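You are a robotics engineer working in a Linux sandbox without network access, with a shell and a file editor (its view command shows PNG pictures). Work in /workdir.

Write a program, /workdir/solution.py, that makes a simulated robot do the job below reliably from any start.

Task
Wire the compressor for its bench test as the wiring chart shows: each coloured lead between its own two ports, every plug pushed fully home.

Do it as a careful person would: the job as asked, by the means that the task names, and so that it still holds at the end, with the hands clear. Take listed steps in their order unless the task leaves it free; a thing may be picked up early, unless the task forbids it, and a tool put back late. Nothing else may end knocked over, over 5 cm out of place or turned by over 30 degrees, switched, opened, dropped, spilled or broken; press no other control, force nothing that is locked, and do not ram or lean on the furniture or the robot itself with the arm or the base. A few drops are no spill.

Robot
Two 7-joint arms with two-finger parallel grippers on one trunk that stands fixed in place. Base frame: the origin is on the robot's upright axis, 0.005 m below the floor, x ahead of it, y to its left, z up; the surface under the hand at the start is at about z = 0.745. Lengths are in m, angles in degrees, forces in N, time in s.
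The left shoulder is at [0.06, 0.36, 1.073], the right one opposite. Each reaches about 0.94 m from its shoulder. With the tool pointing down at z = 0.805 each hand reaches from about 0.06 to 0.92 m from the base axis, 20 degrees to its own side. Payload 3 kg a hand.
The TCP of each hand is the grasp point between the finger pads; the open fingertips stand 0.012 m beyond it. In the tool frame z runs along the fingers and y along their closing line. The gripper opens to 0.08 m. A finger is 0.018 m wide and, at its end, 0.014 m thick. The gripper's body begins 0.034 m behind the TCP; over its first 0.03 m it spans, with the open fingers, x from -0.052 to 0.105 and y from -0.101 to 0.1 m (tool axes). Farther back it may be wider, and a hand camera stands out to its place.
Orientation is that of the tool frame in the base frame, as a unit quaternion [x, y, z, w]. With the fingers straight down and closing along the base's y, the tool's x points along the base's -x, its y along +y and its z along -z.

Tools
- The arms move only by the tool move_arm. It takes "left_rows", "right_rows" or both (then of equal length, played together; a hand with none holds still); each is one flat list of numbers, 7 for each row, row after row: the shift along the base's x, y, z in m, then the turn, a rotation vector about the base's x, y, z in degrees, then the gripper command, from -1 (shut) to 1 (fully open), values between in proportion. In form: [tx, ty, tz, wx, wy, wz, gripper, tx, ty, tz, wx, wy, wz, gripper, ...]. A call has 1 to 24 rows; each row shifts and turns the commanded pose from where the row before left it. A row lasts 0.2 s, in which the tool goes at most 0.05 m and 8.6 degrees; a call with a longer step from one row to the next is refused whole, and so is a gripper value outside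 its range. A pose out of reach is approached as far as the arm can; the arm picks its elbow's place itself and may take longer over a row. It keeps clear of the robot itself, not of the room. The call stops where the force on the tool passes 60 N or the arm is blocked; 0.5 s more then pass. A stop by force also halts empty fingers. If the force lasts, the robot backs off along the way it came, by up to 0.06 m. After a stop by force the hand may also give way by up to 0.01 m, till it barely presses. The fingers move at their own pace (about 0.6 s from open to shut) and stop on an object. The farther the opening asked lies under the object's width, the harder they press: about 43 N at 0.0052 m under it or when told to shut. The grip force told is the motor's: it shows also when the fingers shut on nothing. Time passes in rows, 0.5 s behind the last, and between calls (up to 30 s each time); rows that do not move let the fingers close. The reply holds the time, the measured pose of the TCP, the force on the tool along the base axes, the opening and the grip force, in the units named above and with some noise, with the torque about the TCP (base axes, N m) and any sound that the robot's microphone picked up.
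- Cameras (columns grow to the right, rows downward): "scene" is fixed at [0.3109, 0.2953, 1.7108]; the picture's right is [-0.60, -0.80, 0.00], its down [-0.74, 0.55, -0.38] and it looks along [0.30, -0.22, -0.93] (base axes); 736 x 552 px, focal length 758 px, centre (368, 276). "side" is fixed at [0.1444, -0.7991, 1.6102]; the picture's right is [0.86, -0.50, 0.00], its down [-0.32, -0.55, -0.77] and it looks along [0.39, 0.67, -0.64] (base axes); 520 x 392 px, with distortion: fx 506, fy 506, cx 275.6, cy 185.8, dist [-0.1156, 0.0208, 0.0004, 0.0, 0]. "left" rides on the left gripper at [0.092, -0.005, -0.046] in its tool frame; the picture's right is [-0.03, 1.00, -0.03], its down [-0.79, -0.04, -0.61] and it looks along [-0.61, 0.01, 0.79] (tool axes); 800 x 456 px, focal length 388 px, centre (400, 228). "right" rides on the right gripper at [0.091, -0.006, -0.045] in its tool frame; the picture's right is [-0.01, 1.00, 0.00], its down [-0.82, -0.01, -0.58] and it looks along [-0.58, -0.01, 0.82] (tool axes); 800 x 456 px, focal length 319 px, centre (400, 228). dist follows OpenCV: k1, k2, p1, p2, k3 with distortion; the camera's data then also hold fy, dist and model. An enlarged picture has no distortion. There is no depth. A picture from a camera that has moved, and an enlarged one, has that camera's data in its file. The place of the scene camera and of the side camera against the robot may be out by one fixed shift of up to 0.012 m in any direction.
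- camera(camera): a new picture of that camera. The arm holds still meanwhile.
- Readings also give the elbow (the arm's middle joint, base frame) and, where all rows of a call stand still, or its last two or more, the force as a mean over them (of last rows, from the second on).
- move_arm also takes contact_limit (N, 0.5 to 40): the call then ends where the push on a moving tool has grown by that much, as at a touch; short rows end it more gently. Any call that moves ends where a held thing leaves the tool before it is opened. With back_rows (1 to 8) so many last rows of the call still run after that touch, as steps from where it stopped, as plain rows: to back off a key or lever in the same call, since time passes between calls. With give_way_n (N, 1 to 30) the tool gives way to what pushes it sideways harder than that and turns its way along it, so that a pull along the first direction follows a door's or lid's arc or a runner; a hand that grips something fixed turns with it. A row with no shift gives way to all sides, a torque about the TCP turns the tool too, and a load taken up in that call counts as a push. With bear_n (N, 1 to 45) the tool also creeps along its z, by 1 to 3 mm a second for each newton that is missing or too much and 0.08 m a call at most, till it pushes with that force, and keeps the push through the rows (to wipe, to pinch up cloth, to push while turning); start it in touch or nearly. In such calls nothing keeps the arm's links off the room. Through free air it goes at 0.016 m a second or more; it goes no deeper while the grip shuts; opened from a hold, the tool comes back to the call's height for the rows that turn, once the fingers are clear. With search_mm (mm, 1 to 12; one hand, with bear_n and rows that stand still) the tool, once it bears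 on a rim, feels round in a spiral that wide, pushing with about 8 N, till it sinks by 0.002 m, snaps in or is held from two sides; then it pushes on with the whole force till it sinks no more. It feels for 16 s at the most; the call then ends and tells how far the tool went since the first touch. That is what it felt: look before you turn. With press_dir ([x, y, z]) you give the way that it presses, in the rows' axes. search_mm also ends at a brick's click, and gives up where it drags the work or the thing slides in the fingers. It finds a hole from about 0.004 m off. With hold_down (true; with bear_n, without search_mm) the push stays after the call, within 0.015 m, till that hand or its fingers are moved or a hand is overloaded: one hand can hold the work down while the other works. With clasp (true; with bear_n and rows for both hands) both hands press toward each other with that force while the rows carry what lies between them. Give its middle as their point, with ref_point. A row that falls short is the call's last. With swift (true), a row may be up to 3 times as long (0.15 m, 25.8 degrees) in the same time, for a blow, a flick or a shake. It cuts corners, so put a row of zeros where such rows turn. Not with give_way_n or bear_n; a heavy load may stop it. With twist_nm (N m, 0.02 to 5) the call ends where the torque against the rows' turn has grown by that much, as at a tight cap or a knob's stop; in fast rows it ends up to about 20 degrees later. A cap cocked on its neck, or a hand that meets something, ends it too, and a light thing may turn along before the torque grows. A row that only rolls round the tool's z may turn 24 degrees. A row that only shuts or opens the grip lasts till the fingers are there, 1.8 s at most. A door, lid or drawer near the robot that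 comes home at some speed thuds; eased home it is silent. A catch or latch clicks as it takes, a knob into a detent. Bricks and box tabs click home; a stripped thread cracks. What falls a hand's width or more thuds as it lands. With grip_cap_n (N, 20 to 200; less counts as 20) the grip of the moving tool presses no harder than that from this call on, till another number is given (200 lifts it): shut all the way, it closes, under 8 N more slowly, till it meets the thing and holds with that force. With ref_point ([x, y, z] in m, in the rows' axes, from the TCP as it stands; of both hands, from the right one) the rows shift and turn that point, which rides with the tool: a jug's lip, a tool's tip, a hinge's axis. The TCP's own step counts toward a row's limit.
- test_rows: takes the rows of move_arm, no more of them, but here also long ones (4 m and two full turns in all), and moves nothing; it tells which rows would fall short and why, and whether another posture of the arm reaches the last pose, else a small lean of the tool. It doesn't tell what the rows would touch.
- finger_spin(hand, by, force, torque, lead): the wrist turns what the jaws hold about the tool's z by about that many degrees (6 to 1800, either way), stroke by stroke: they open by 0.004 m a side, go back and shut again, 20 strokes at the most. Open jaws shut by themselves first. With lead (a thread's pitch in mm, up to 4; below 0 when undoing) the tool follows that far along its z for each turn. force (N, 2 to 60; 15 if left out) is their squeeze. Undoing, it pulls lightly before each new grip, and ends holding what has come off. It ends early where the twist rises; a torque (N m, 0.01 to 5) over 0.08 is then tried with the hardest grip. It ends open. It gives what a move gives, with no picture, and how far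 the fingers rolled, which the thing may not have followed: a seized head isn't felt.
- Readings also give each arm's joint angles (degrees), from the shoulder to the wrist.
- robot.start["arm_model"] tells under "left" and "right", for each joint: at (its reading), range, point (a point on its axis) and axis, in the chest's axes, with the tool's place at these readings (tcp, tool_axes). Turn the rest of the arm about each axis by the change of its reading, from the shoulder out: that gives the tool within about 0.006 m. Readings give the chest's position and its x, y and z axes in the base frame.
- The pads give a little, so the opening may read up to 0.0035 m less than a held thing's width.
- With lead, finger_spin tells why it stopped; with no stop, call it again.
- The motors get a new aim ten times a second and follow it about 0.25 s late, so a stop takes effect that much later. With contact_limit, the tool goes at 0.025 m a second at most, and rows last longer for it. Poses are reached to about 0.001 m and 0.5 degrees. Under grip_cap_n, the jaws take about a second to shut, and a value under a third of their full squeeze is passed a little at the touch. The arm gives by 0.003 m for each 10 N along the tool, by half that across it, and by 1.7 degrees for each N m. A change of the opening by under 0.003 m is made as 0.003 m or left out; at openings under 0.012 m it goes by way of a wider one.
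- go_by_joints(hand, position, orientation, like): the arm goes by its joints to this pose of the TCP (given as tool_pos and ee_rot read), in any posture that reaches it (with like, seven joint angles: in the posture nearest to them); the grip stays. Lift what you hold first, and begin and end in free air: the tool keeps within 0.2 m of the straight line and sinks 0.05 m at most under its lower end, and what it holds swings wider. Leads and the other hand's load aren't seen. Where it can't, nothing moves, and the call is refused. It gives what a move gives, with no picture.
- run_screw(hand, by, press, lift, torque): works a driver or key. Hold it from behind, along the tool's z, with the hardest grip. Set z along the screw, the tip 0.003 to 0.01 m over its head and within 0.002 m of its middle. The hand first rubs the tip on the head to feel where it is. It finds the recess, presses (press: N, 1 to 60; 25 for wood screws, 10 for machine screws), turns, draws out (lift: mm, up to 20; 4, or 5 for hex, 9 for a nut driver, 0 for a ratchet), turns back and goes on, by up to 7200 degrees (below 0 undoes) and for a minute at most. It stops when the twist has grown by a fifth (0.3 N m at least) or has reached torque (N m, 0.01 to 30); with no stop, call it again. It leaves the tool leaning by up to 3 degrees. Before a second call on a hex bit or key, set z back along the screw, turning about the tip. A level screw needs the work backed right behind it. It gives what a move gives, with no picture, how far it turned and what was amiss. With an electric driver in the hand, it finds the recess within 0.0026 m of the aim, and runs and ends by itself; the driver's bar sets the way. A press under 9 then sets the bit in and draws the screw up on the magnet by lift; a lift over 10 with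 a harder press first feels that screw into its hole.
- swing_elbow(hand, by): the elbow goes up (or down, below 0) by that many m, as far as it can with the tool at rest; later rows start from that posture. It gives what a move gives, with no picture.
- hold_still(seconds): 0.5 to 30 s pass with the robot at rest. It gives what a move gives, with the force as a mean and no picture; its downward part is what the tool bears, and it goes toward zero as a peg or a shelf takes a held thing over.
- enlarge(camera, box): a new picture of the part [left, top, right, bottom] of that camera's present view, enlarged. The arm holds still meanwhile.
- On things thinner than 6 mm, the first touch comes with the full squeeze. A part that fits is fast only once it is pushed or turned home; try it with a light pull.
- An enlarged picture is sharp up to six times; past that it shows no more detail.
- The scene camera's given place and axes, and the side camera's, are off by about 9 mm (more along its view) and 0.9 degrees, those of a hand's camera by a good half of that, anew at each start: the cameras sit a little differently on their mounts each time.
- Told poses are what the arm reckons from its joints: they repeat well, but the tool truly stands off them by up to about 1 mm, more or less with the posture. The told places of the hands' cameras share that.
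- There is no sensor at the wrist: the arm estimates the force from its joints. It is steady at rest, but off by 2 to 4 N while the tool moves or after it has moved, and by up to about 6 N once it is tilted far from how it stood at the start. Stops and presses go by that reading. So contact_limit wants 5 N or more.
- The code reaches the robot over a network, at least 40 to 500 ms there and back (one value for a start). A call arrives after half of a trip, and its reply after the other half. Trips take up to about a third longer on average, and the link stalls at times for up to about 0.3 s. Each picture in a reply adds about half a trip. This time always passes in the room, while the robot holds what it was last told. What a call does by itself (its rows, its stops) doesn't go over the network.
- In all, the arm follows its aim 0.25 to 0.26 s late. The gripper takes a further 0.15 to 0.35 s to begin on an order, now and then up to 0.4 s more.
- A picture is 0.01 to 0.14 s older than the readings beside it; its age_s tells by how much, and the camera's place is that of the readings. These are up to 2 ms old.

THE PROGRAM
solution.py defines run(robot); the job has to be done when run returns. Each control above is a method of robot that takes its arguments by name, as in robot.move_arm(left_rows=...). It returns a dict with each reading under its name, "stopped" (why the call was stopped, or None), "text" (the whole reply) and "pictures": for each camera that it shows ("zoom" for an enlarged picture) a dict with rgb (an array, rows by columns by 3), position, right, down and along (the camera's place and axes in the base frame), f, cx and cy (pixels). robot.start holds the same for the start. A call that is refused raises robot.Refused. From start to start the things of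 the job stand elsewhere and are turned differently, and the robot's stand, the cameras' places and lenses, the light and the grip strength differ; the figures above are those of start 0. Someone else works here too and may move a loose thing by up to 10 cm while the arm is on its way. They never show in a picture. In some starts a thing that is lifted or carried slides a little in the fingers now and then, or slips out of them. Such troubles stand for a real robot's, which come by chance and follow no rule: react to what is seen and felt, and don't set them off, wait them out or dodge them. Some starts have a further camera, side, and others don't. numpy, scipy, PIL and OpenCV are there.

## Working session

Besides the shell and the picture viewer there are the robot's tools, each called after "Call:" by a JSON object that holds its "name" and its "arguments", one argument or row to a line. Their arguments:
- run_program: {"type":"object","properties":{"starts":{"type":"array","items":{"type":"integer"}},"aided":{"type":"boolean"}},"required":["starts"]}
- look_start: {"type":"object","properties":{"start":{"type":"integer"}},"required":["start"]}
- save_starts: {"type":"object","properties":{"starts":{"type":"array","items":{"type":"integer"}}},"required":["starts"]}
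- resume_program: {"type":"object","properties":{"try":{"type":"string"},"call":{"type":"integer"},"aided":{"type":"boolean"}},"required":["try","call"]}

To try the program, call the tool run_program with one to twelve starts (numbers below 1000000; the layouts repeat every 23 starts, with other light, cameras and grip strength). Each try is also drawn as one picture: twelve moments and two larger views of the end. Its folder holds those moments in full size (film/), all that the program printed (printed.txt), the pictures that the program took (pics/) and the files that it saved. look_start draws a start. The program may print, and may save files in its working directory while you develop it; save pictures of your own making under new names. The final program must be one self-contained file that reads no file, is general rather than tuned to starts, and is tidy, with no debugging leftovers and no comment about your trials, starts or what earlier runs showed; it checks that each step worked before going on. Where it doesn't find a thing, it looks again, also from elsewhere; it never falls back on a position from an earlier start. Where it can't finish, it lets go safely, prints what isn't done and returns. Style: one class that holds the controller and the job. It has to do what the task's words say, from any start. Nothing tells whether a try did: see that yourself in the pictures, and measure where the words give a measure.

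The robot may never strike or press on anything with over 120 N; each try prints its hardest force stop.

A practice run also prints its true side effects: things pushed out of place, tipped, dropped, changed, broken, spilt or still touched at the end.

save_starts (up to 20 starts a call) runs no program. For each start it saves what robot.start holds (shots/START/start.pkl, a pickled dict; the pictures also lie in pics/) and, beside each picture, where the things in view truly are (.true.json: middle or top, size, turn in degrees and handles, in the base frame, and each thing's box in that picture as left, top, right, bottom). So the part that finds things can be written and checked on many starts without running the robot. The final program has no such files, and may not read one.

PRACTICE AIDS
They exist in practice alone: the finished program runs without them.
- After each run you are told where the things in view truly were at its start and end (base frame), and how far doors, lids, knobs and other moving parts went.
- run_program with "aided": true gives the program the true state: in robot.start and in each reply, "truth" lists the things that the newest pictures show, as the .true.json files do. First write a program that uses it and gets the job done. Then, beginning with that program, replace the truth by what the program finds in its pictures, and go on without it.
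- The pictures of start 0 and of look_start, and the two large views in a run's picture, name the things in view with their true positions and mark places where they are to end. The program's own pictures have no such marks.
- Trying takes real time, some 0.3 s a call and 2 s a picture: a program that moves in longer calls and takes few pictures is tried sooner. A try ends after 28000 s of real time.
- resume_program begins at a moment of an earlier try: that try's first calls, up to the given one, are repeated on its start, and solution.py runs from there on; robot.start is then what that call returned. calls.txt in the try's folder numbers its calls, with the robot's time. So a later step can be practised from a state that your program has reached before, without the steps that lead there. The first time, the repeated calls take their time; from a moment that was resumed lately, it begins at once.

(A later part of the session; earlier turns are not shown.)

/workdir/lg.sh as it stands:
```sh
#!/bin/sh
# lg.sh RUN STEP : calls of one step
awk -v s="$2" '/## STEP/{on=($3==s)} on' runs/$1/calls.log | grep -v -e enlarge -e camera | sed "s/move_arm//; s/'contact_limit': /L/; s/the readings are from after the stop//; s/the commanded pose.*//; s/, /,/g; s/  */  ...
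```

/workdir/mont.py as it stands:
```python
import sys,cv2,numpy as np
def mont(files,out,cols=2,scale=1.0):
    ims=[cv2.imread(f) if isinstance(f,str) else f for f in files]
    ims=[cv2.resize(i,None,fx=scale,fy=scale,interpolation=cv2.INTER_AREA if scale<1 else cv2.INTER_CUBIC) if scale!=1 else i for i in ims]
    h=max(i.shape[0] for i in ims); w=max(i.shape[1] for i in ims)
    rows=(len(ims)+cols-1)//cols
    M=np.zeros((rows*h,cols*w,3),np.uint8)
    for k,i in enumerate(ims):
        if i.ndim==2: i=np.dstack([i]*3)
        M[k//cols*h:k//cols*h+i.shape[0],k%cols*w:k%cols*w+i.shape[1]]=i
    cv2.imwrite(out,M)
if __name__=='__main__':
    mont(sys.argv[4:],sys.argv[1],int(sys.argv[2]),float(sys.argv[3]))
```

Call:
{"name": "run_program", "arguments": {
  "starts": [25,30,36,24]
}}

```text
start 25: the program ran to its end; ended at 1652 s after 937 calls; force stops 0; side effects: none; picture: runs/011_start25/film.png
truly, at the start (base frame, m): brown test lead middle [0.774, 0.25, 0.735]; brown test plug middle [0.823, 0.433, 0.739], turned -22.0 degrees; brown test plug middle [0.725, 0.068, 0.739], turned -20.0 degrees; black test lead middle [0.707, 0.119, 0.735]; black test plug middle [0.72, 0.383, 0.739], turned 2.0 degrees; black test plug middle [0.693, -0.145, 0.739], turned 10.0 degrees; blue test lead middle [0.654, 0.114, 0.735]; blue test plug middle [0.664, 0.353, 0.739], turned 4.0 degrees; blue test plug middle [0.644, -0.125, 0.739], turned 5.0 degrees; red test lead middle [0.571, 0.067, 0.736]; red test plug middle [0.548, 0.284, 0.739], turned -153.0 degrees; red test plug middle [0.601, -0.15, 0.739], turned 7.0 degrees; yellow test lead middle [0.618, 0.176, 0.735]; yellow test plug middle [0.624, 0.395, 0.739], turned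 -1.0 degrees; yellow test plug middle [0.611, -0.043, 0.739], turned -1.0 degrees; green test lead middle [0.547, 0.058, 0.735]
truly, at the end (base frame, m): brown test lead middle [0.707, 0.258, 0.746]; brown test plug middle [0.805, 0.33, 0.761], turned 89.0 degrees; brown test plug middle [0.798, 0.167, 0.76], turned 88.0 degrees; black test lead middle [0.668, -0.009, 0.742]; black test plug middle [0.797, 0.13, 0.76], turned 1.0 degrees; black test plug middle [0.782, -0.163, 0.76], turned 101.0 degrees; blue test lead middle [0.686, 0.174, 0.745]; blue test plug middle [0.804, 0.293, 0.76], turned 23.0 degrees; blue test plug middle [0.794, 0.041, 0.761], turned -96.0 degrees; red test lead middle [0.68, -0.086, 0.749]; red test plug middle [0.792, 0.003, 0.76], turned -92.0 degrees; red test plug middle [0.78, -0.2, 0.761], turned -93.0 degrees; yellow test lead middle [0.677, -0.127, 0.745]; yellow test plug middle [0.79, -0.034, 0.76], turned -67.0 degrees; yellow test plug middle [0.778, -0.237, 0.761], turned 81.0 degrees; green test lead middle [0.667, 0.073, 0.745]

start 30: the program ran to its end; ended at 1413 s after 793 calls; force stops 0; side effects: none; picture: runs/011_start30/film.png
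truly, at the start (base frame, m): brown test lead middle [0.693, 0.15, 0.74]; brown test plug middle [0.706, 0.341, 0.744], turned -5.0 degrees; brown test plug middle [0.68, -0.041, 0.744], turned -4.0 degrees; black test lead middle [0.661, 0.014, 0.739]; black test plug middle [0.67, 0.28, 0.744], turned 12.0 degrees; black test plug middle [0.652, -0.253, 0.744], turned 23.0 degrees; blue test lead middle [0.618, 0.189, 0.74]; blue test plug middle [0.646, 0.43, 0.744], turned 12.0 degrees; blue test plug middle [0.59, -0.051, 0.744], turned 10.0 degrees; red test lead middle [0.57, 0.02, 0.74]; red test plug middle [0.573, 0.242, 0.744], turned 5.0 degrees; red test plug middle [0.567, -0.202, 0.744], turned 9.0 degrees; yellow test lead middle [0.564, 0.178, 0.74]; yellow test plug middle [0.581, 0.399, 0.744], turned -1.0 degrees; yellow test plug middle [0.547, -0.043, 0.744], turned -1.0 degrees; green test lead middle [0.536, 0.175, 0.739]
truly, at the end (base frame, m): brown test lead middle [0.65, 0.269, 0.752]; brown test plug middle [0.753, 0.345, 0.768], turned -97.0 degrees; brown test plug middle [0.743, 0.179, 0.768], turned -122.0 degrees; black test lead middle [0.607, 0.004, 0.748]; black test plug middle [0.74, 0.138, 0.768], turned -21.0 degrees; black test plug middle [0.722, -0.15, 0.768], turned 49.0 degrees; blue test lead middle [0.627, 0.186, 0.751]; blue test plug middle [0.751, 0.304, 0.768], turned -89.0 degrees; blue test plug middle [0.734, 0.055, 0.768], turned -115.0 degrees; red test lead middle [0.616, -0.081, 0.751]; red test plug middle [0.731, 0.014, 0.768], turned 67.0 degrees; red test plug middle [0.719, -0.191, 0.768], turned -107.0 degrees; yellow test lead middle [0.612, -0.12, 0.752]; yellow test plug middle [0.729,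 -0.027, 0.768], turned 24.0 degrees; yellow test plug middle [0.716, -0.232, 0.768], turned -91.0 degrees; green test lead middle [0.604, 0.083, 0.751]

start 36: the program ran to its end; ended at 2053 s after 1200 calls; force stops 0; side effects: none; picture: runs/011_start36/film.png
truly, at the start (base frame, m): brown test lead middle [0.748, 0.129, 0.737]; brown test plug middle [0.736, 0.319, 0.741], turned -7.0 degrees; brown test plug middle [0.76, -0.06, 0.741], turned -3.0 degrees; black test lead middle [0.714, 0.179, 0.738]; black test plug middle [0.709, 0.444, 0.741], turned -85.0 degrees; black test plug middle [0.707, -0.086, 0.741], turned 9.0 degrees; blue test lead middle [0.711, 0.272, 0.738]; blue test plug middle [0.728, 0.509, 0.741], turned -1.0 degrees; blue test plug middle [0.681, 0.037, 0.741], turned 170.0 degrees; red test lead middle [0.741, -0.025, 0.738]; red test plug middle [0.761, 0.193, 0.741], turned -35.0 degrees; red test plug middle [0.72, -0.244, 0.741], turned -176.0 degrees; yellow test lead middle [0.582, 0.168, 0.737]; yellow test plug middle [0.58, 0.386, 0.741], turned 4.0 degrees; yellow test plug middle [0.537, -0.043, 0.741], turned -24.0 degrees; green test lead middle [0.612, 0.137, 0.737]
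truly, at the end (base frame, m): brown test lead middle [0.56, -0.021, 0.739]; brown test plug middle [0.643, 0.131, 0.743], turned 143.0 degrees; brown test plug middle [0.602, -0.184, 0.741], turned 36.0 degrees; black test lead middle [0.676, 0.048, 0.749]; black test plug middle [0.786, 0.193, 0.763], turned 94.0 degrees; black test plug middle [0.806, -0.098, 0.763], turned 94.0 degrees; blue test lead middle [0.672, 0.223, 0.749]; blue test plug middle [0.775, 0.357, 0.763], turned 99.0 degrees; blue test plug middle [0.794, 0.106, 0.763], turned -66.0 degrees; red test lead middle [0.694, -0.039, 0.747]; red test plug middle [0.796, 0.068, 0.763], turned -37.0 degrees; red test plug middle [0.809, -0.136, 0.763], turned -90.0 degrees; yellow test lead middle [0.696, -0.077, 0.749]; yellow test plug middle [0.799, 0.03, 0.763], turned -55.0 degrees; yellow test plug middle [0.811, -0.174, 0.763], turned -85.0 degrees; green test lead middle [0.663, 0.121, 0.747]

start 24: the program ran to its end; ended at 2274 s after 1152 calls; force stops 0; side effects: none; picture: runs/011_start24/film.png
truly, at the start (base frame, m): brown test lead middle [0.71, 0.206, 0.737]; brown test plug middle [0.687, 0.395, 0.741], turned 0.0 degrees; brown test plug middle [0.733, 0.017, 0.741], turned 3.0 degrees; black test lead middle [0.686, 0.032, 0.737]; black test plug middle [0.672, 0.295, 0.741], turned 1.0 degrees; black test plug middle [0.706, -0.229, 0.741], turned 5.0 degrees; blue test lead middle [0.671, 0.103, 0.739]; blue test plug middle [0.608, 0.333, 0.741], turned 13.0 degrees; blue test plug middle [0.715, -0.131, 0.741], turned -156.0 degrees; red test lead middle [0.715, -0.057, 0.737]; red test plug middle [0.69, 0.161, 0.741], turned 8.0 degrees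; red test plug middle [0.742, -0.276, 0.741], turned 9.0 degrees; yellow test lead middle [0.584, 0.196, 0.738]; yellow test plug middle [0.571, 0.416, 0.741], turned -178.0 degrees; yellow test plug middle [0.595, -0.024, 0.741], turned -11.0 degrees; green test lead middle [0.587, 0.06, 0.736]
truly, at the end (base frame, m): brown test lead middle [0.667, 0.281, 0.757]; brown test plug middle [0.749, 0.385, 0.763], turned 98.0 degrees; brown test plug middle [0.764, 0.221, 0.763], turned -66.0 degrees; black test lead middle [0.657, 0.025, 0.744]; black test plug middle [0.767, 0.183, 0.763], turned -58.0 degrees; black test plug middle [0.791, -0.108, 0.763], turned -100.0 degrees; blue test lead middle [0.664, 0.227, 0.753]; blue test plug middle [0.753, 0.346, 0.763], turned -85.0 degrees; blue test plug middle [0.775, 0.096, 0.763], turned 16.0 degrees; red test lead middle [0.677, -0.047, 0.755]; red test plug middle [0.777, 0.057, 0.763], turned -85.0 degrees; red test plug middle [0.795, -0.146, 0.763], turned -85.0 degrees; yellow test lead middle [0.681, -0.091, 0.754]; yellow test plug middle [0.782, 0.019, 0.763], turned 50.0 degrees; yellow test plug middle [0.799, -0.184, 0.763], turned 109.0 degrees; green test lead middle [0.652, 0.11, 0.748]
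```

```bash
cd /workdir; for s in 25 30 36 24; do echo == $s; cat runs/011_start$s/printed.txt | sort | uniq -c; grep -e END -e REFUSED -e '## table' runs/011_start$s/calls.log | cut -c1-200 | sort | uniq -c; done; python3 mont.py v/a.png 5 0.36 runs/011_start30/map*.png
```

```text
== 25
      1 ## END home 12 steps 34 fails 0 origin [0.8153 0.3291 0.7318] -2.9 port z 0.0284
      1 ## table [0.0009 0.0003]
== 30
      1 ## END home 11 steps 25 fails 0 origin [0.7635 0.3437 0.7362] -3.7 port z 0.0308
      1 ## table [-0.0019 -0.0018]
== 36
      1 ## END home 10 steps 51 fails 0 origin [0.7821 0.3957 0.7338] 3.9 port z 0.0289
      1 ## table [-0.      0.0002]
== 24
      1 ## END home 12 steps 44 fails 0 origin [0.7579 0.3851 0.7333] 5.1 port z 0.0285
      1 ## table [0.0003 0.0007]
```

View /workdir/runs/011_start30/film.png

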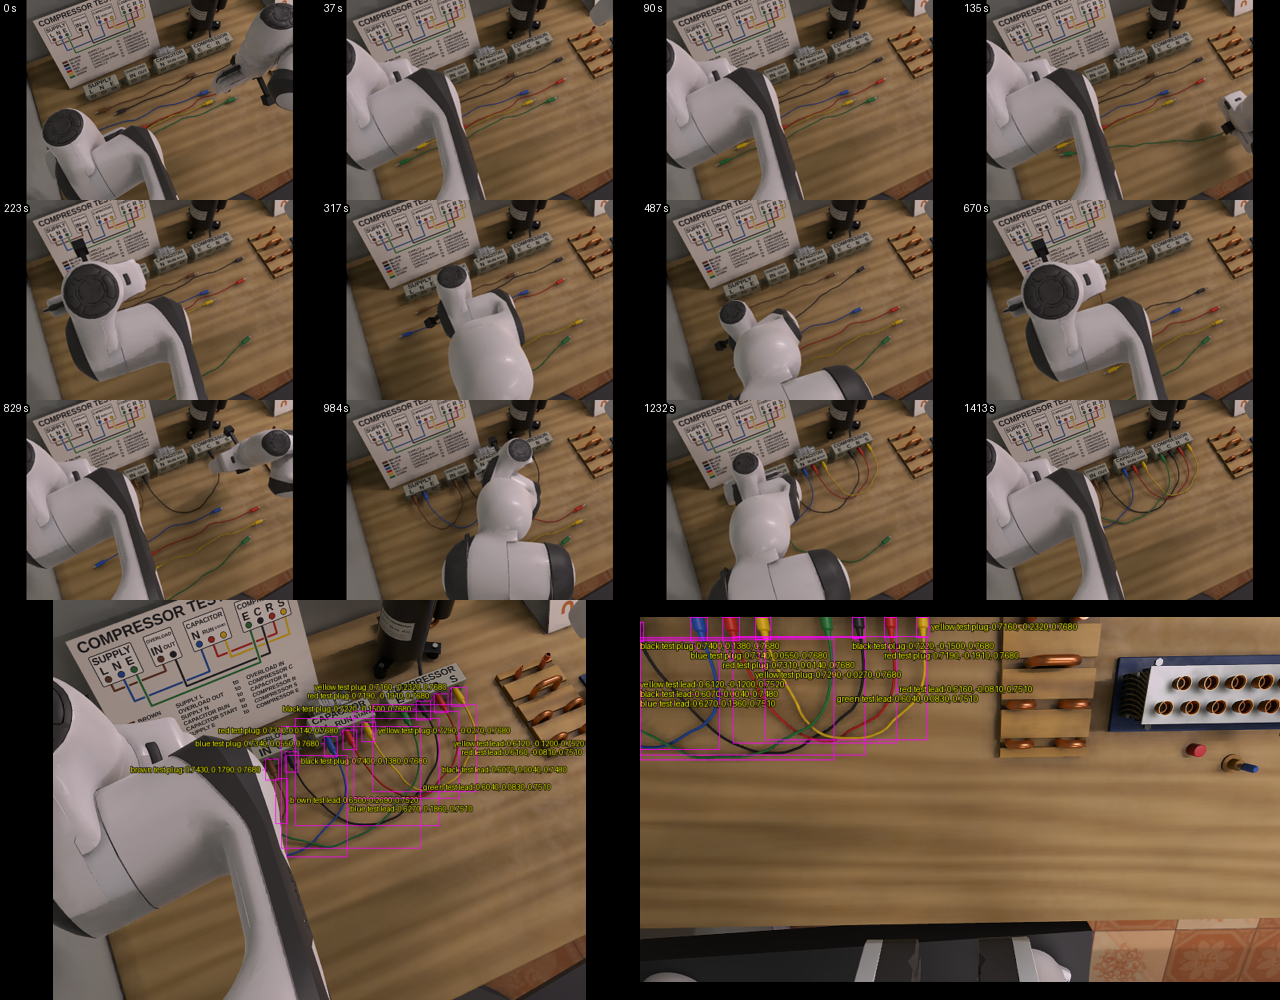

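View /workdir/v/a.png

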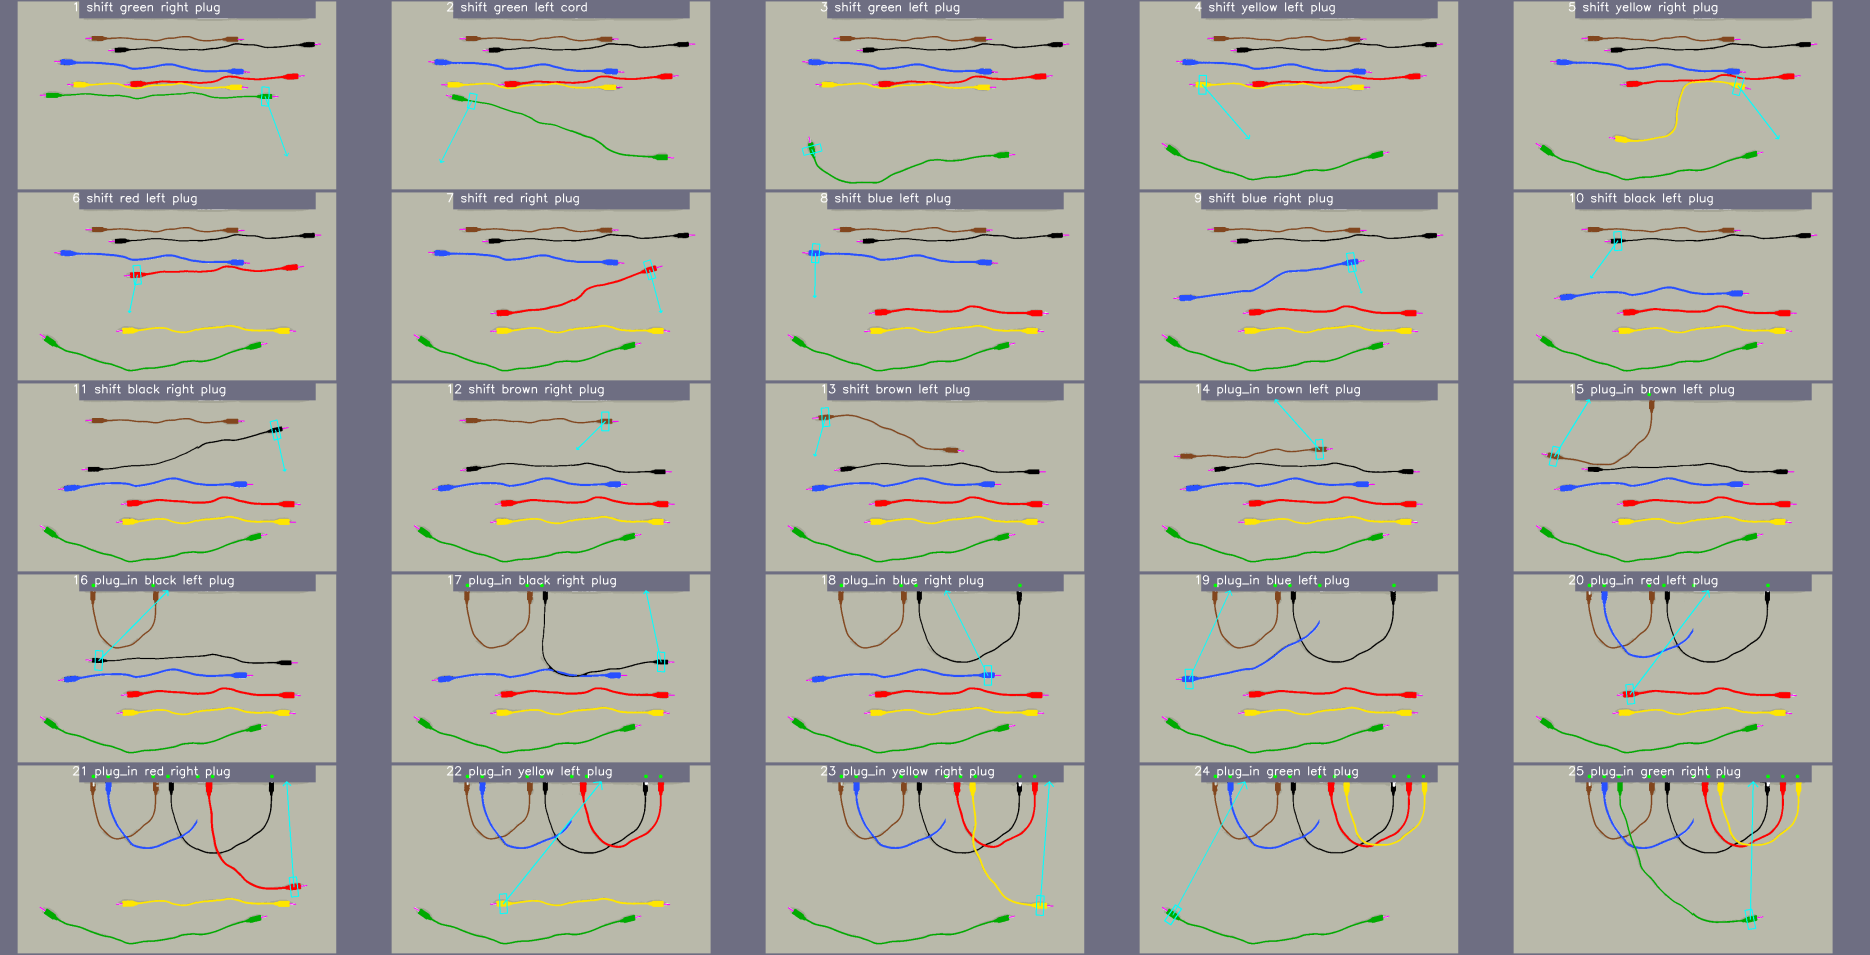

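```bash
cd /workdir && cat > ins.py <<'E'
import sys,re
for r in sys.argv[1:]:
    print('==',r); cur={}; out=[]; seats={}
    for l in open(f'runs/{r}/calls.log'):
        if not l.startswith('##'): continue
        w=l.split(); v=[[round(float(x),1) for x in g.split()] for g in re.findall(r'\[([^\]]*)\]',l)] if w[1] in('near','touch','searched','pushed','seat','refit') else None
        if w[1]=='refit': cur={'refit':v}
        elif w[1] in('near','touch','searched'): cur[w[1]]=v
        elif w[1]=='pushed': print('%2s %s%4s %s'%(w[2],w[3][0],w[4],w[5][0]),'near',cur['near'][0][1:],'touch',cur['touch'][0],'S' if 'searched' in cur else ' ','end',v[0],[round(f) for f in v[1]])
        elif w[1]=='seat': seats.setdefault(w[2],[]).append('%.1f/%.0f/%s'%(v[0][0],v[0][1],w[-1][1:]))
    print(' | '.join(k+': '+' '.join(seats[k]) for k in sorted(seats,key=int)))
E
python3 ins.py 011_start25 011_start30 011_start36 011_start24 | sed 's/, /,/g'; python3 mont.py v/a.png 6 0.3 runs/011_start36/map{01..42}.png
```

```text
== 011_start25
 3 l 180 T near [-0.2,0.2] touch [-0.8,0.2,-1.4]   end [8.2,0.4,-1.4] [0,-1,-4]
 0 l   0 T near [0.2,-0.7] touch [-9.7,0.7,-1.6] S end [-1.7,0.6,-1.8] [-3,-1,-1]
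 4 l   0 T near [-0.5,0.3] touch [-8.7,-0.2,-0.9]   end [-0.7,0.1,-1.1] [-1,-4,-5]
 9 r   0 T near [-0.3,-0.7] touch [-4.1,1.1,-1.2]   end [-0.0,1.0,-0.8] [-4,3,-2]
 1 l 180 T near [-0.5,0.5] touch [-5.9,-0.6,-0.2]   end [8.5,0.5,-1.7] [-4,-1,-6]
 5 r   0 T near [-0.4,0.8] touch [-3.4,0.8,-0.9]   end [1.9,0.7,-1.2] [-3,3,-1]
 7 l   0 T near [-0.2,0.8] touch [-4.5,-0.2,-0.8]   end [1.6,0.2,-0.7] [2,-5,-4]
11 r   0 T near [0.2,0.6] touch [-11.9,-0.3,0.8] S end [2.2,0.5,-0.5] [-4,1,-1]
 2 l   0 T near [-0.3,0.6] touch [-14.4,-0.0,0.4] S end [-0.2,0.2,-1.1] [1,-2,-3]
 8 r   0 T near [-0.0,-0.4] touch [-5.5,1.0,-1.1]   end [0.4,1.1,-1.5] [-4,2,1]
 6 l   0 T near [-0.3,-0.3] touch [-15.7,-0.3,-0.1] S end [-0.8,0.4,-0.9] [0,-5,-2]
10 r   0 T near [-0.4,0.2] touch [-3.2,0.6,-1.5]   end [0.1,0.4,-1.6] [-4,2,0]
0: 0.8/-1/.84 0.8/-0/.87 | 1: -0.0/0/.87 1.0/0/.87 | 2: 0.0/-0/.87 0.0/-0/.87 | 3: 1.0/0/.83 1.0/0/.82 | 4: 1.0/-1/.79 1.0/-1/.79 | 5: 2.2/1/.86 2.0/-0/.86 | 6: 1.8/-0/.85 2.2/-2/.85 | 7: 1.8/-1/.84 1.8/0/.84 | 8: 1.0/-1/.84 1.0/-1/.85 | 9: 1.2/-1/.77 1.3/-1/.76 | 10: 1.2/0/.87 1.2/-0/.87 | 11: 0.0/-0/.87 0.0/1/.87
== 011_start30
 3 l 180 T near [0.5,-0.2] touch [-0.8,0.6,-0.7]   end [7.6,0.6,-0.7] [-3,-2,-5]
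 0 l   0 T near [0.2,0.7] touch [-5.1,0.6,-1.1]   end [-0.7,0.6,-0.8] [-4,0,0]
 4 l   0 T near [0.1,-0.1] touch [-7.5,0.1,-1.4]   end [-2.0,0.3,-0.8] [-3,-3,-1]
 9 r   0 T near [-0.3,0.1] touch [-3.4,0.4,-0.9]   end [-0.7,0.4,-1.1] [1,0,-3]
 5 r   0 T near [-0.1,0.4] touch [-3.3,0.4,-1.2]   end [0.5,0.1,-1.4] [2,1,-2]
 1 l   0 T near [0.2,-0.5] touch [-6.2,0.1,-1.0]   end [-1.9,0.3,-0.9] [-1,0,-1]
 6 l   0 T near [0.0,-0.1] touch [-5.2,0.3,-1.0]   end [-0.4,0.7,-0.9] [-3,-2,-1]
10 r   0 T near [0.3,0.3] touch [-3.5,0.5,-0.7]   end [1.1,0.6,-0.6] [-2,2,-2]
 7 l   0 T near [-0.7,-0.5] touch [-2.2,0.3,-0.9]   end [0.2,0.2,-1.0] [-2,-1,2]
11 r   0 T near [-0.1,0.1] touch [-3.5,0.7,-0.9]   end [0.6,0.5,-0.7] [-2,0,-2]
 2 l 180 T near [-0.2,0.2] touch [-1.0,0.1,-1.1]   end [7.8,0.3,-1.1] [-2,-1,-1]
 8 r   0 T near [0.6,0.1] touch [-4.5,0.4,-0.8]   end [-1.4,0.4,-0.8] [1,0,-2]
0: 1.2/0/.88 1.2/0/.72 | 1: 1.8/-0/.84 1.8/-0/.86 | 2: 1.8/0/.87 2.0/0/.87 | 3: 2.0/-1/.88 1.8/0/.88 | 4: 2.0/0/.88 1.8/0/.87 | 5: 1.2/0/.85 1.2/0/.83 | 6: 1.0/0/.86 1.2/0/.85 | 7: 1.0/0/.87 0.8/1/.87 | 8: 1.8/-0/.88 1.8/0/.87 | 9: 2.2/0/.88 13.7/0/.73 10.0/0/.75 7.8/0/.71 | 10: 1.8/0/.86 1.8/0/.87 | 11: 0.8/0/.87 1.0/0/.87
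== 011_start36
 6 l   0 T near [-0.5,0.2] touch [-8.7,-0.3,-1.0]   end [1.4,-0.1,-0.8] [1,-3,-4]
10 r   0 T near [0.2,-0.7] touch [-8.8,-0.4,-1.5]   end [0.9,-0.4,-1.4] [-4,0,-4]
 5 l 180 T near [-0.0,0.3] touch [-3.4,-0.3,-0.9]   end [6.7,-0.1,-1.1] [5,-3,-8]
 1 l   0 T near [0.6,-0.0] touch [-9.8,0.1,-0.6] S end [-0.5,0.2,-0.4] [-3,-1,-7]
 4 l   0 T near [-0.4,-0.9] touch [-11.3,-0.0,-0.9] S end [0.4,-0.8,-0.8] [-4,1,-11]
 9 r   0 T near [-0.3,1.0] touch [-9.1,-0.4,-0.7] S end [0.0,-0.2,-0.6] [-1,6,-4]
 2 l   0 T near [-0.5,0.8] touch [-15.5,0.2,0.5] S end [5.6,-0.3,-2.3] [-2,-2,-6]
 8 r   0 T near [-0.2,-0.1] touch [-5.5,0.1,-1.6]   end [4.8,-0.3,-1.8] [-4,3,-5]
 7 l   0 T near [0.4,-0.5] touch [-16.6,-0.2,-0.4] S end [-1.1,-0.4,-1.3] [-1,-3,-3]
11 r   0 T near [-0.4,-0.7] touch [-8.8,-0.4,-0.9]   end [-0.1,-0.2,-0.9] [-3,2,-5]
1: 1.2/0/.88 1.0/1/.87 | 2: 1.2/0/.86 1.0/0/.87 | 4: 0.0/0/.83 0.0/0/.83 | 5: 2.0/0/.86 2.0/0/.86 | 6: 2.2/0/.86 2.2/0/.86 | 7: 2.0/0/.86 2.0/0/.86 | 8: 0.2/0/.87 0.2/0/.87 | 9: 0.7/0/.66 2.0/-0/.58 | 10: 0.2/1/.88 0.2/1/.87 | 11: 1.0/0/.87 1.0/1/.87
== 011_start24
 4 l   0 T near [-0.2,0.8] touch [-9.0,-0.7,0.5]   end [0.5,-0.8,0.4] [-6,-4,-2]
 9 r   0 T near [0.4,-0.2] touch [-8.3,-1.0,-0.7]   end [-1.0,-1.0,-0.4] [1,1,-5]
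 5 l   0 T near [-0.7,0.6] touch [-9.2,-1.0,-0.1] S end [0.3,-1.2,0.2] [-4,-2,-12]
 6 l   0 T near [-0.3,-0.4] touch [-5.4,-1.3,-1.1]   end [-0.6,-1.2,-0.7] [-4,-4,0]
10 r   0 T near [0.3,-0.5] touch [-15.2,0.5,0.0] S end [5.6,-0.9,-2.5] [2,4,-5]
 2 l   0 T near [-0.2,0.1] touch [-6.8,-1.3,0.5]   end [1.6,-1.2,0.4] [-2,-4,-2]
 8 r   0 T near [-0.0,-0.2] touch [-5.8,-0.6,-0.4]   end [0.2,-0.6,-0.1] [-2,2,-4]
 7 l   0 T near [-0.0,-0.4] touch [-9.5,-0.8,-0.5] S end [1.1,-1.7,0.1] [-2,-8,-6]
11 r   0 T near [-0.2,-0.2] touch [-9.0,-0.9,-0.2]   end [0.1,-0.9,-0.0] [3,1,-3]
 1 l   0 T near [0.4,0.1] touch [-6.6,-0.7,-0.0]   end [2.1,-1.0,0.1] [-4,-4,-3]
 0 l   0 T near [-0.2,-0.2] touch [-5.4,-1.0,-0.1]   end [2.5,-1.0,-0.4] [-4,-4,-2]
 3 l 180 T near [0.3,-0.6] touch [-2.3,-0.2,-1.2]   end [5.8,-0.1,-1.2] [-1,-6,-4]
0: 0.8/1/.68 0.8/-0/.56 | 1: 0.2/1/.87 0.3/1/.87 | 2: 0.2/2/.86 -0.0/1/.87 | 3: 1.0/1/.65 0.8/1/.68 | 4: -0.2/1/.79 -0.2/1/.79 | 5: 1.2/2/.87 1.2/1/.86 | 6: 1.2/1/.87 1.8/0/.87 | 7: 1.2/1/.86 1.0/1/.86 | 8: 0.2/1/.88 0.2/1/.87 | 9: 0.8/0/.84 1.0/1/.72 | 10: 0.8/1/.88 0.8/1/.87 | 11: 0.2/1/.88 -0.0/1/.88
```

View /workdir/v/a.png

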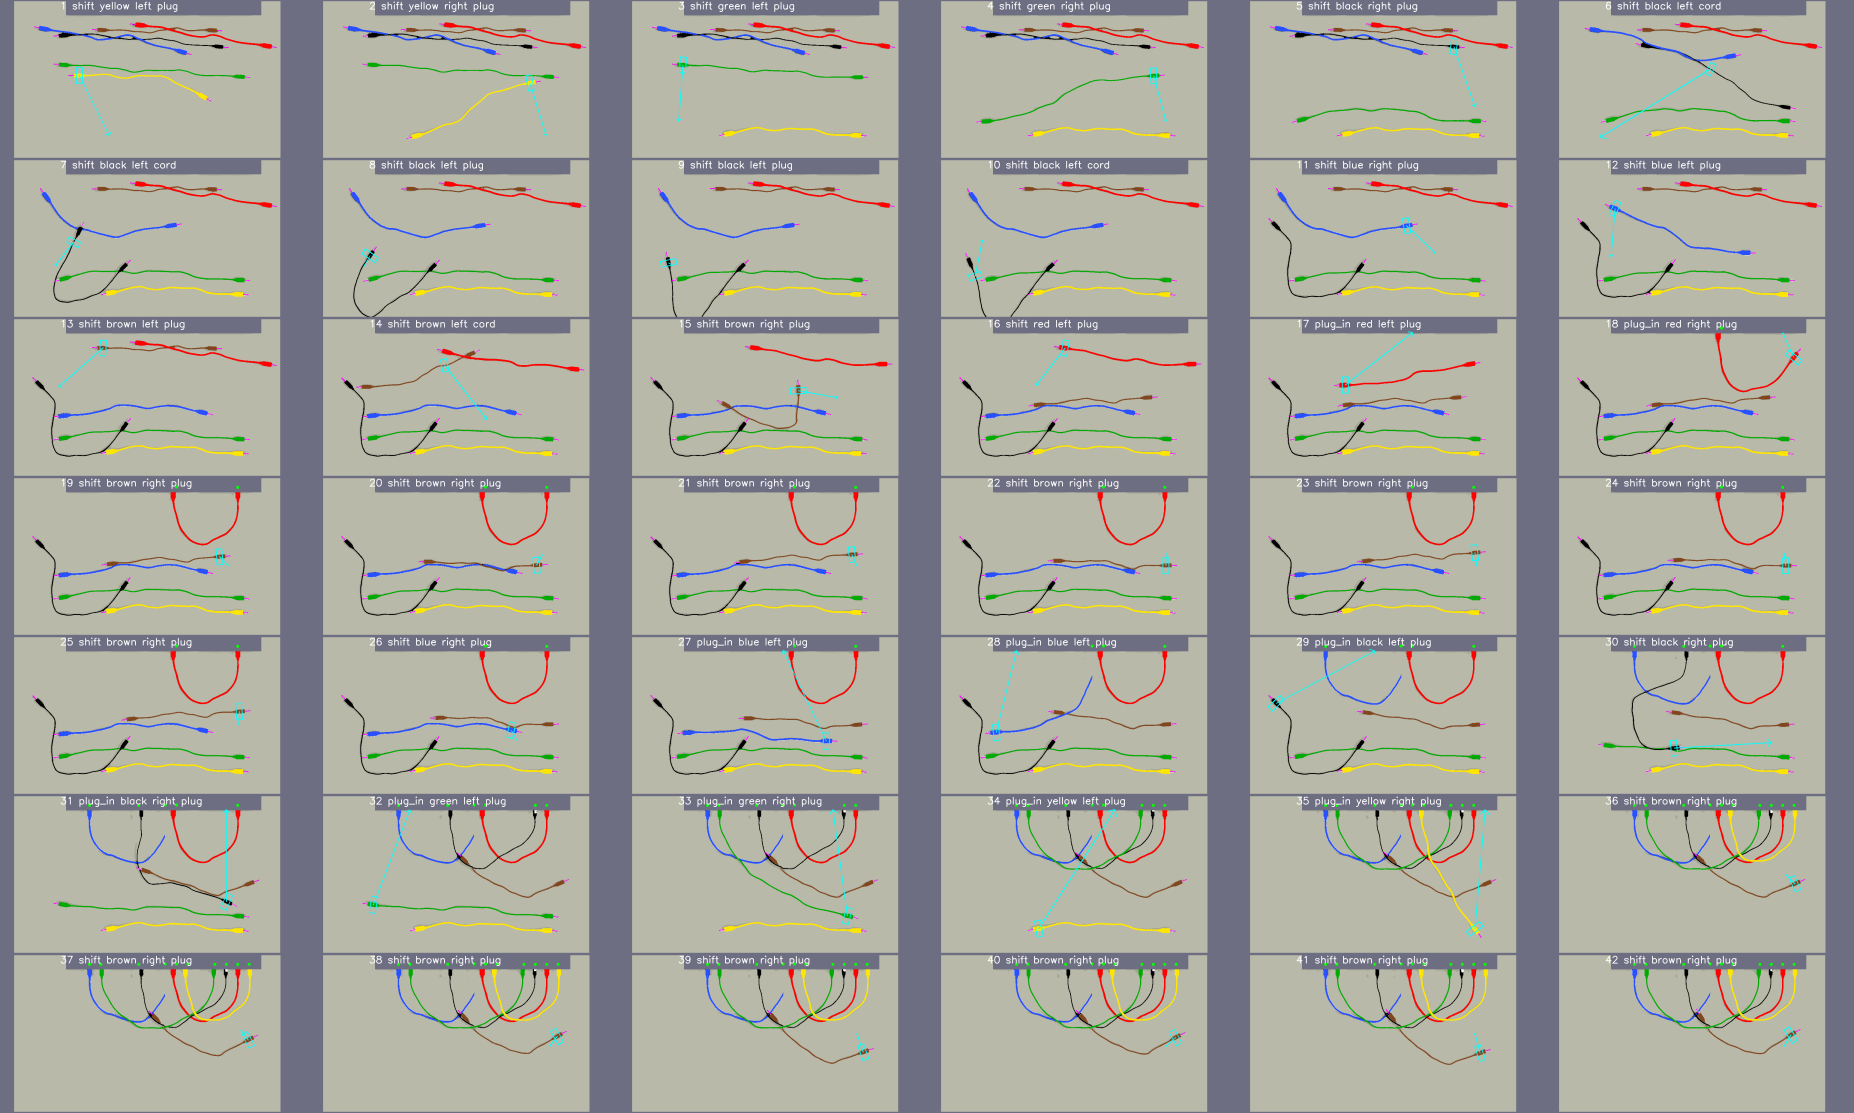

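```bash
cd /workdir && ./lg.sh 011_start30 14 170; python3 mont.py v/a.png 6 0.3 runs/011_start24/map{01..44}.png; grep -h STEP runs/011_start25/calls.log | cut -d' ' -f3-7 | tr '\n' ';'
```

```text
## STEP 14 plug_in brown left plug at [-0.138 -0.289] hd -88 turn 180 lean -8 roll 0 behind 0.00 -> 3 [ 0. -0.165] cpu 1.4
340 620.3 r n3 p[0.5343,-0.2611,1.1561] F[1.5,-0.4,-1.0] w0.0801 q[25,-20,-11,130,-9,58,-157] el-0.39 
341 623.7 go_by_joints l n0 p[0.6074,0.0649,0.8755] F[1.3,0.2,1.3] w0.0798 q[28,26,0,114,12,37,-74] el0.26 
342 625.0 l n3 p[0.6072,0.0643,0.8121] F[0.5,0.3,1.1] w0.0798 q[26,33,0,113,13,30,-75] el0.25 
344 627.4 l n4 p[0.6085,0.057,0.8118] F[-0.2,0.3,1.2] w0.0259 q[27,34,0,112,13,30,-75] el0.24 
345 628.3 l n1 p[0.6086,0.0565,0.7853] F[-1.1,-0.6,0.6] w0.0259 q[27,37,1,111,13,28,-75] el0.24 
346 630.9 {L8} l n9 p[0.6085,0.058,0.7505] F[0.5,-0.5,1.1] w0.0259 q[26,42,2,109,13,25,-76] el0.24 
347 632.4 l n2 p[0.6086,0.058,0.7504] F[0.3,-0.6,1.0] w0.0126 q[26,42,2,109,13,25,-76] el0.24 
## refit [ 1.3 -7.2] 0.0 miss [ 0.2 0.8 -0. ] w 0.0126
348 635.7 {L12} l n2 p[0.6083,0.0575,0.8161] F[0.6,-0.3,-0.4] w0.0126 q[28,33,0,112,14,31,-75] el0.24 
349 642.7 {L12} l n13 p[0.7049,0.1818,0.8163] F[-2.1,-1.2,1.1] w0.0126 q[39,41,-24,104,26,31,-4] el0.22 
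350 645.0 {L12} l n1 p[0.7051,0.1819,0.7748] F[0.1,-0.7,2.0] w0.0126 q[37,46,-21,102,28,27,-5] el0.21 
351 646.4 l n3 p[0.7097,0.1811,0.7744] F[-1.9,-1.0,1.6] w0.0126 q[36,47,-21,101,28,28,-5] el0.22 
352 647.7 l n3 p[0.7143,0.1816,0.7747] F[-1.8,0.4,0.0] w0.0126 q[35,47,-21,100,28,29,-5] el0.22 
## near [-0.8 0.5 -0.2] [-1.8221 0.2829 0. ]
353 650.5 {L8} l n10 p[0.7333,0.1805,0.7742] F[-8.2,-0.1,1.0] w0.0126 q[34,50,-21,95,26,32,-4] el0.22 
## touch [-0.8 0.6 -0.7] [-8.1764 -0.6295 1. ]
354 651.6 l n2 p[0.7354,0.1801,0.7743] F[-9.0,0.0,0.8] w0.0126 q[34,50,-21,94,26,32,-4] el0.22 
355 652.8 l n2 p[0.7361,0.1802,0.7743] F[-11.9,0.0,1.8] w0.0126 q[34,50,-21,94,26,32,-4] el0.22 
356 653.9 l n2 p[0.7369,0.1801,0.7742] F[-15.7,1.0,2.4] w0.0126 q[34,50,-21,93,26,32,-4] el0.22 
357 655.0 l n2 p[0.7376,0.1798,0.774] F[-18.1,1.9,2.0] w0.0126 q[34,51,-21,93,26,33,-4] el0.22 
358 656.2 l n2 p[0.74,0.1798,0.7741] F[-18.3,3.3,1.7] w0.0126 q[34,51,-21,93,26,33,-3] el0.22 
359 657.3 l n2 p[0.7417,0.1798,0.7743] F[-18.9,2.8,1.4] w0.0126 q[34,51,-21,92,26,33,-3] el0.22 {'heard': 'snap'}
360 658.4 l n2 p[0.7417,0.1799,0.7742] F[-3.2,-2.1,-4.6] w0.0126 q[34,51,-21,92,26,33,-4] el0.22 
## pushed 3 left 180 True [ 7.6 0.6 -0.7] [-3.0577 -2.3023 -4.6 ]
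361 660.6 l n2 p[0.7417,0.1799,0.7743] F[-2.4,0.3,0.4] w0.0178 q[34,51,-21,92,26,33,-4] el0.22 
362 662.5 l n6 p[0.7025,0.1824,0.8783] F[0.5,-0.5,0.0] w0.0178 q[40,34,-26,106,21,36,-1] el0.23 
363 663.7 l n2 p[0.6939,0.1826,0.8781] F[1.1,0.1,0.6] w0.0178 q[41,33,-26,108,20,35,0] el0.23 
364 667.7 go_by_joints l n0 p[0.6329,0.1867,0.8763] F[-0.1,-1.1,1.3] w0.0178 q[13,21,0,130,-36,6,-134] el0.32 
## seat 3 [ 2. -0.7] 0.0 0.88
366 670.2 go_by_joints l n0 p[0.5714,0.3156,1.1561] F[0.0,-0.1,0.9] w0.0178 q[12,-21,-7,138,-5,36,-174] el0.38 
367 672.0 l n5 p[0.5713,0.3165,1.1562] F[-0.9,-1.1,1.3] w0.0801 q[12,-21,-7,138,-5,36,-174] el0.38 r n5 p[0.5391,-0.1809,1.1559] F[3.1,0.4,0.1] w0.0801 q[25,-20,-2,136,-1
370 674.8 l n5 p[0.5718,0.3157,1.1562] F[0.2,-0.5,1.3] w0.0801 q[14,-15,-8,126,-3,57,-176] el0.37 r n5 p[0.539,-0.1805,1.1564] F[1.3,-0.4,0.0] w0.0801 q[28,-15,-5,125,-8,
1 shift red left plug;2 shift red right plug;3 shift green left plug;4 shift green right plug;5 shift yellow left plug;6 shift yellow right cord;7 shift yellow right plug;8 shift blue left plug;9 shift blue right plug;10 shift black left plug;11 shift black right plug;12 shift brown right plug;13 shift brown left cord;14 shift brown left plug;15 plug_in brown left plug;16 plug_in brown left plug;17 plug_in black left plug;18 plug_in black right plug;19 shift blue right cord;20 plug_in blue left plug;21 plug_in blue right plug;22 shift yellow left plug;23 plug_in yellow left plug;24 shift yellow right cord;25 shift yellow right cord;26 plug_in yellow right plug;27 plug_in green left plug;28 plug_in green right plug;29 shift red left cord;30 shift red left cord;31 shift red right cord;32 shift red left cord;33 plug_in red left plug;34 plug_in red right plug;
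```

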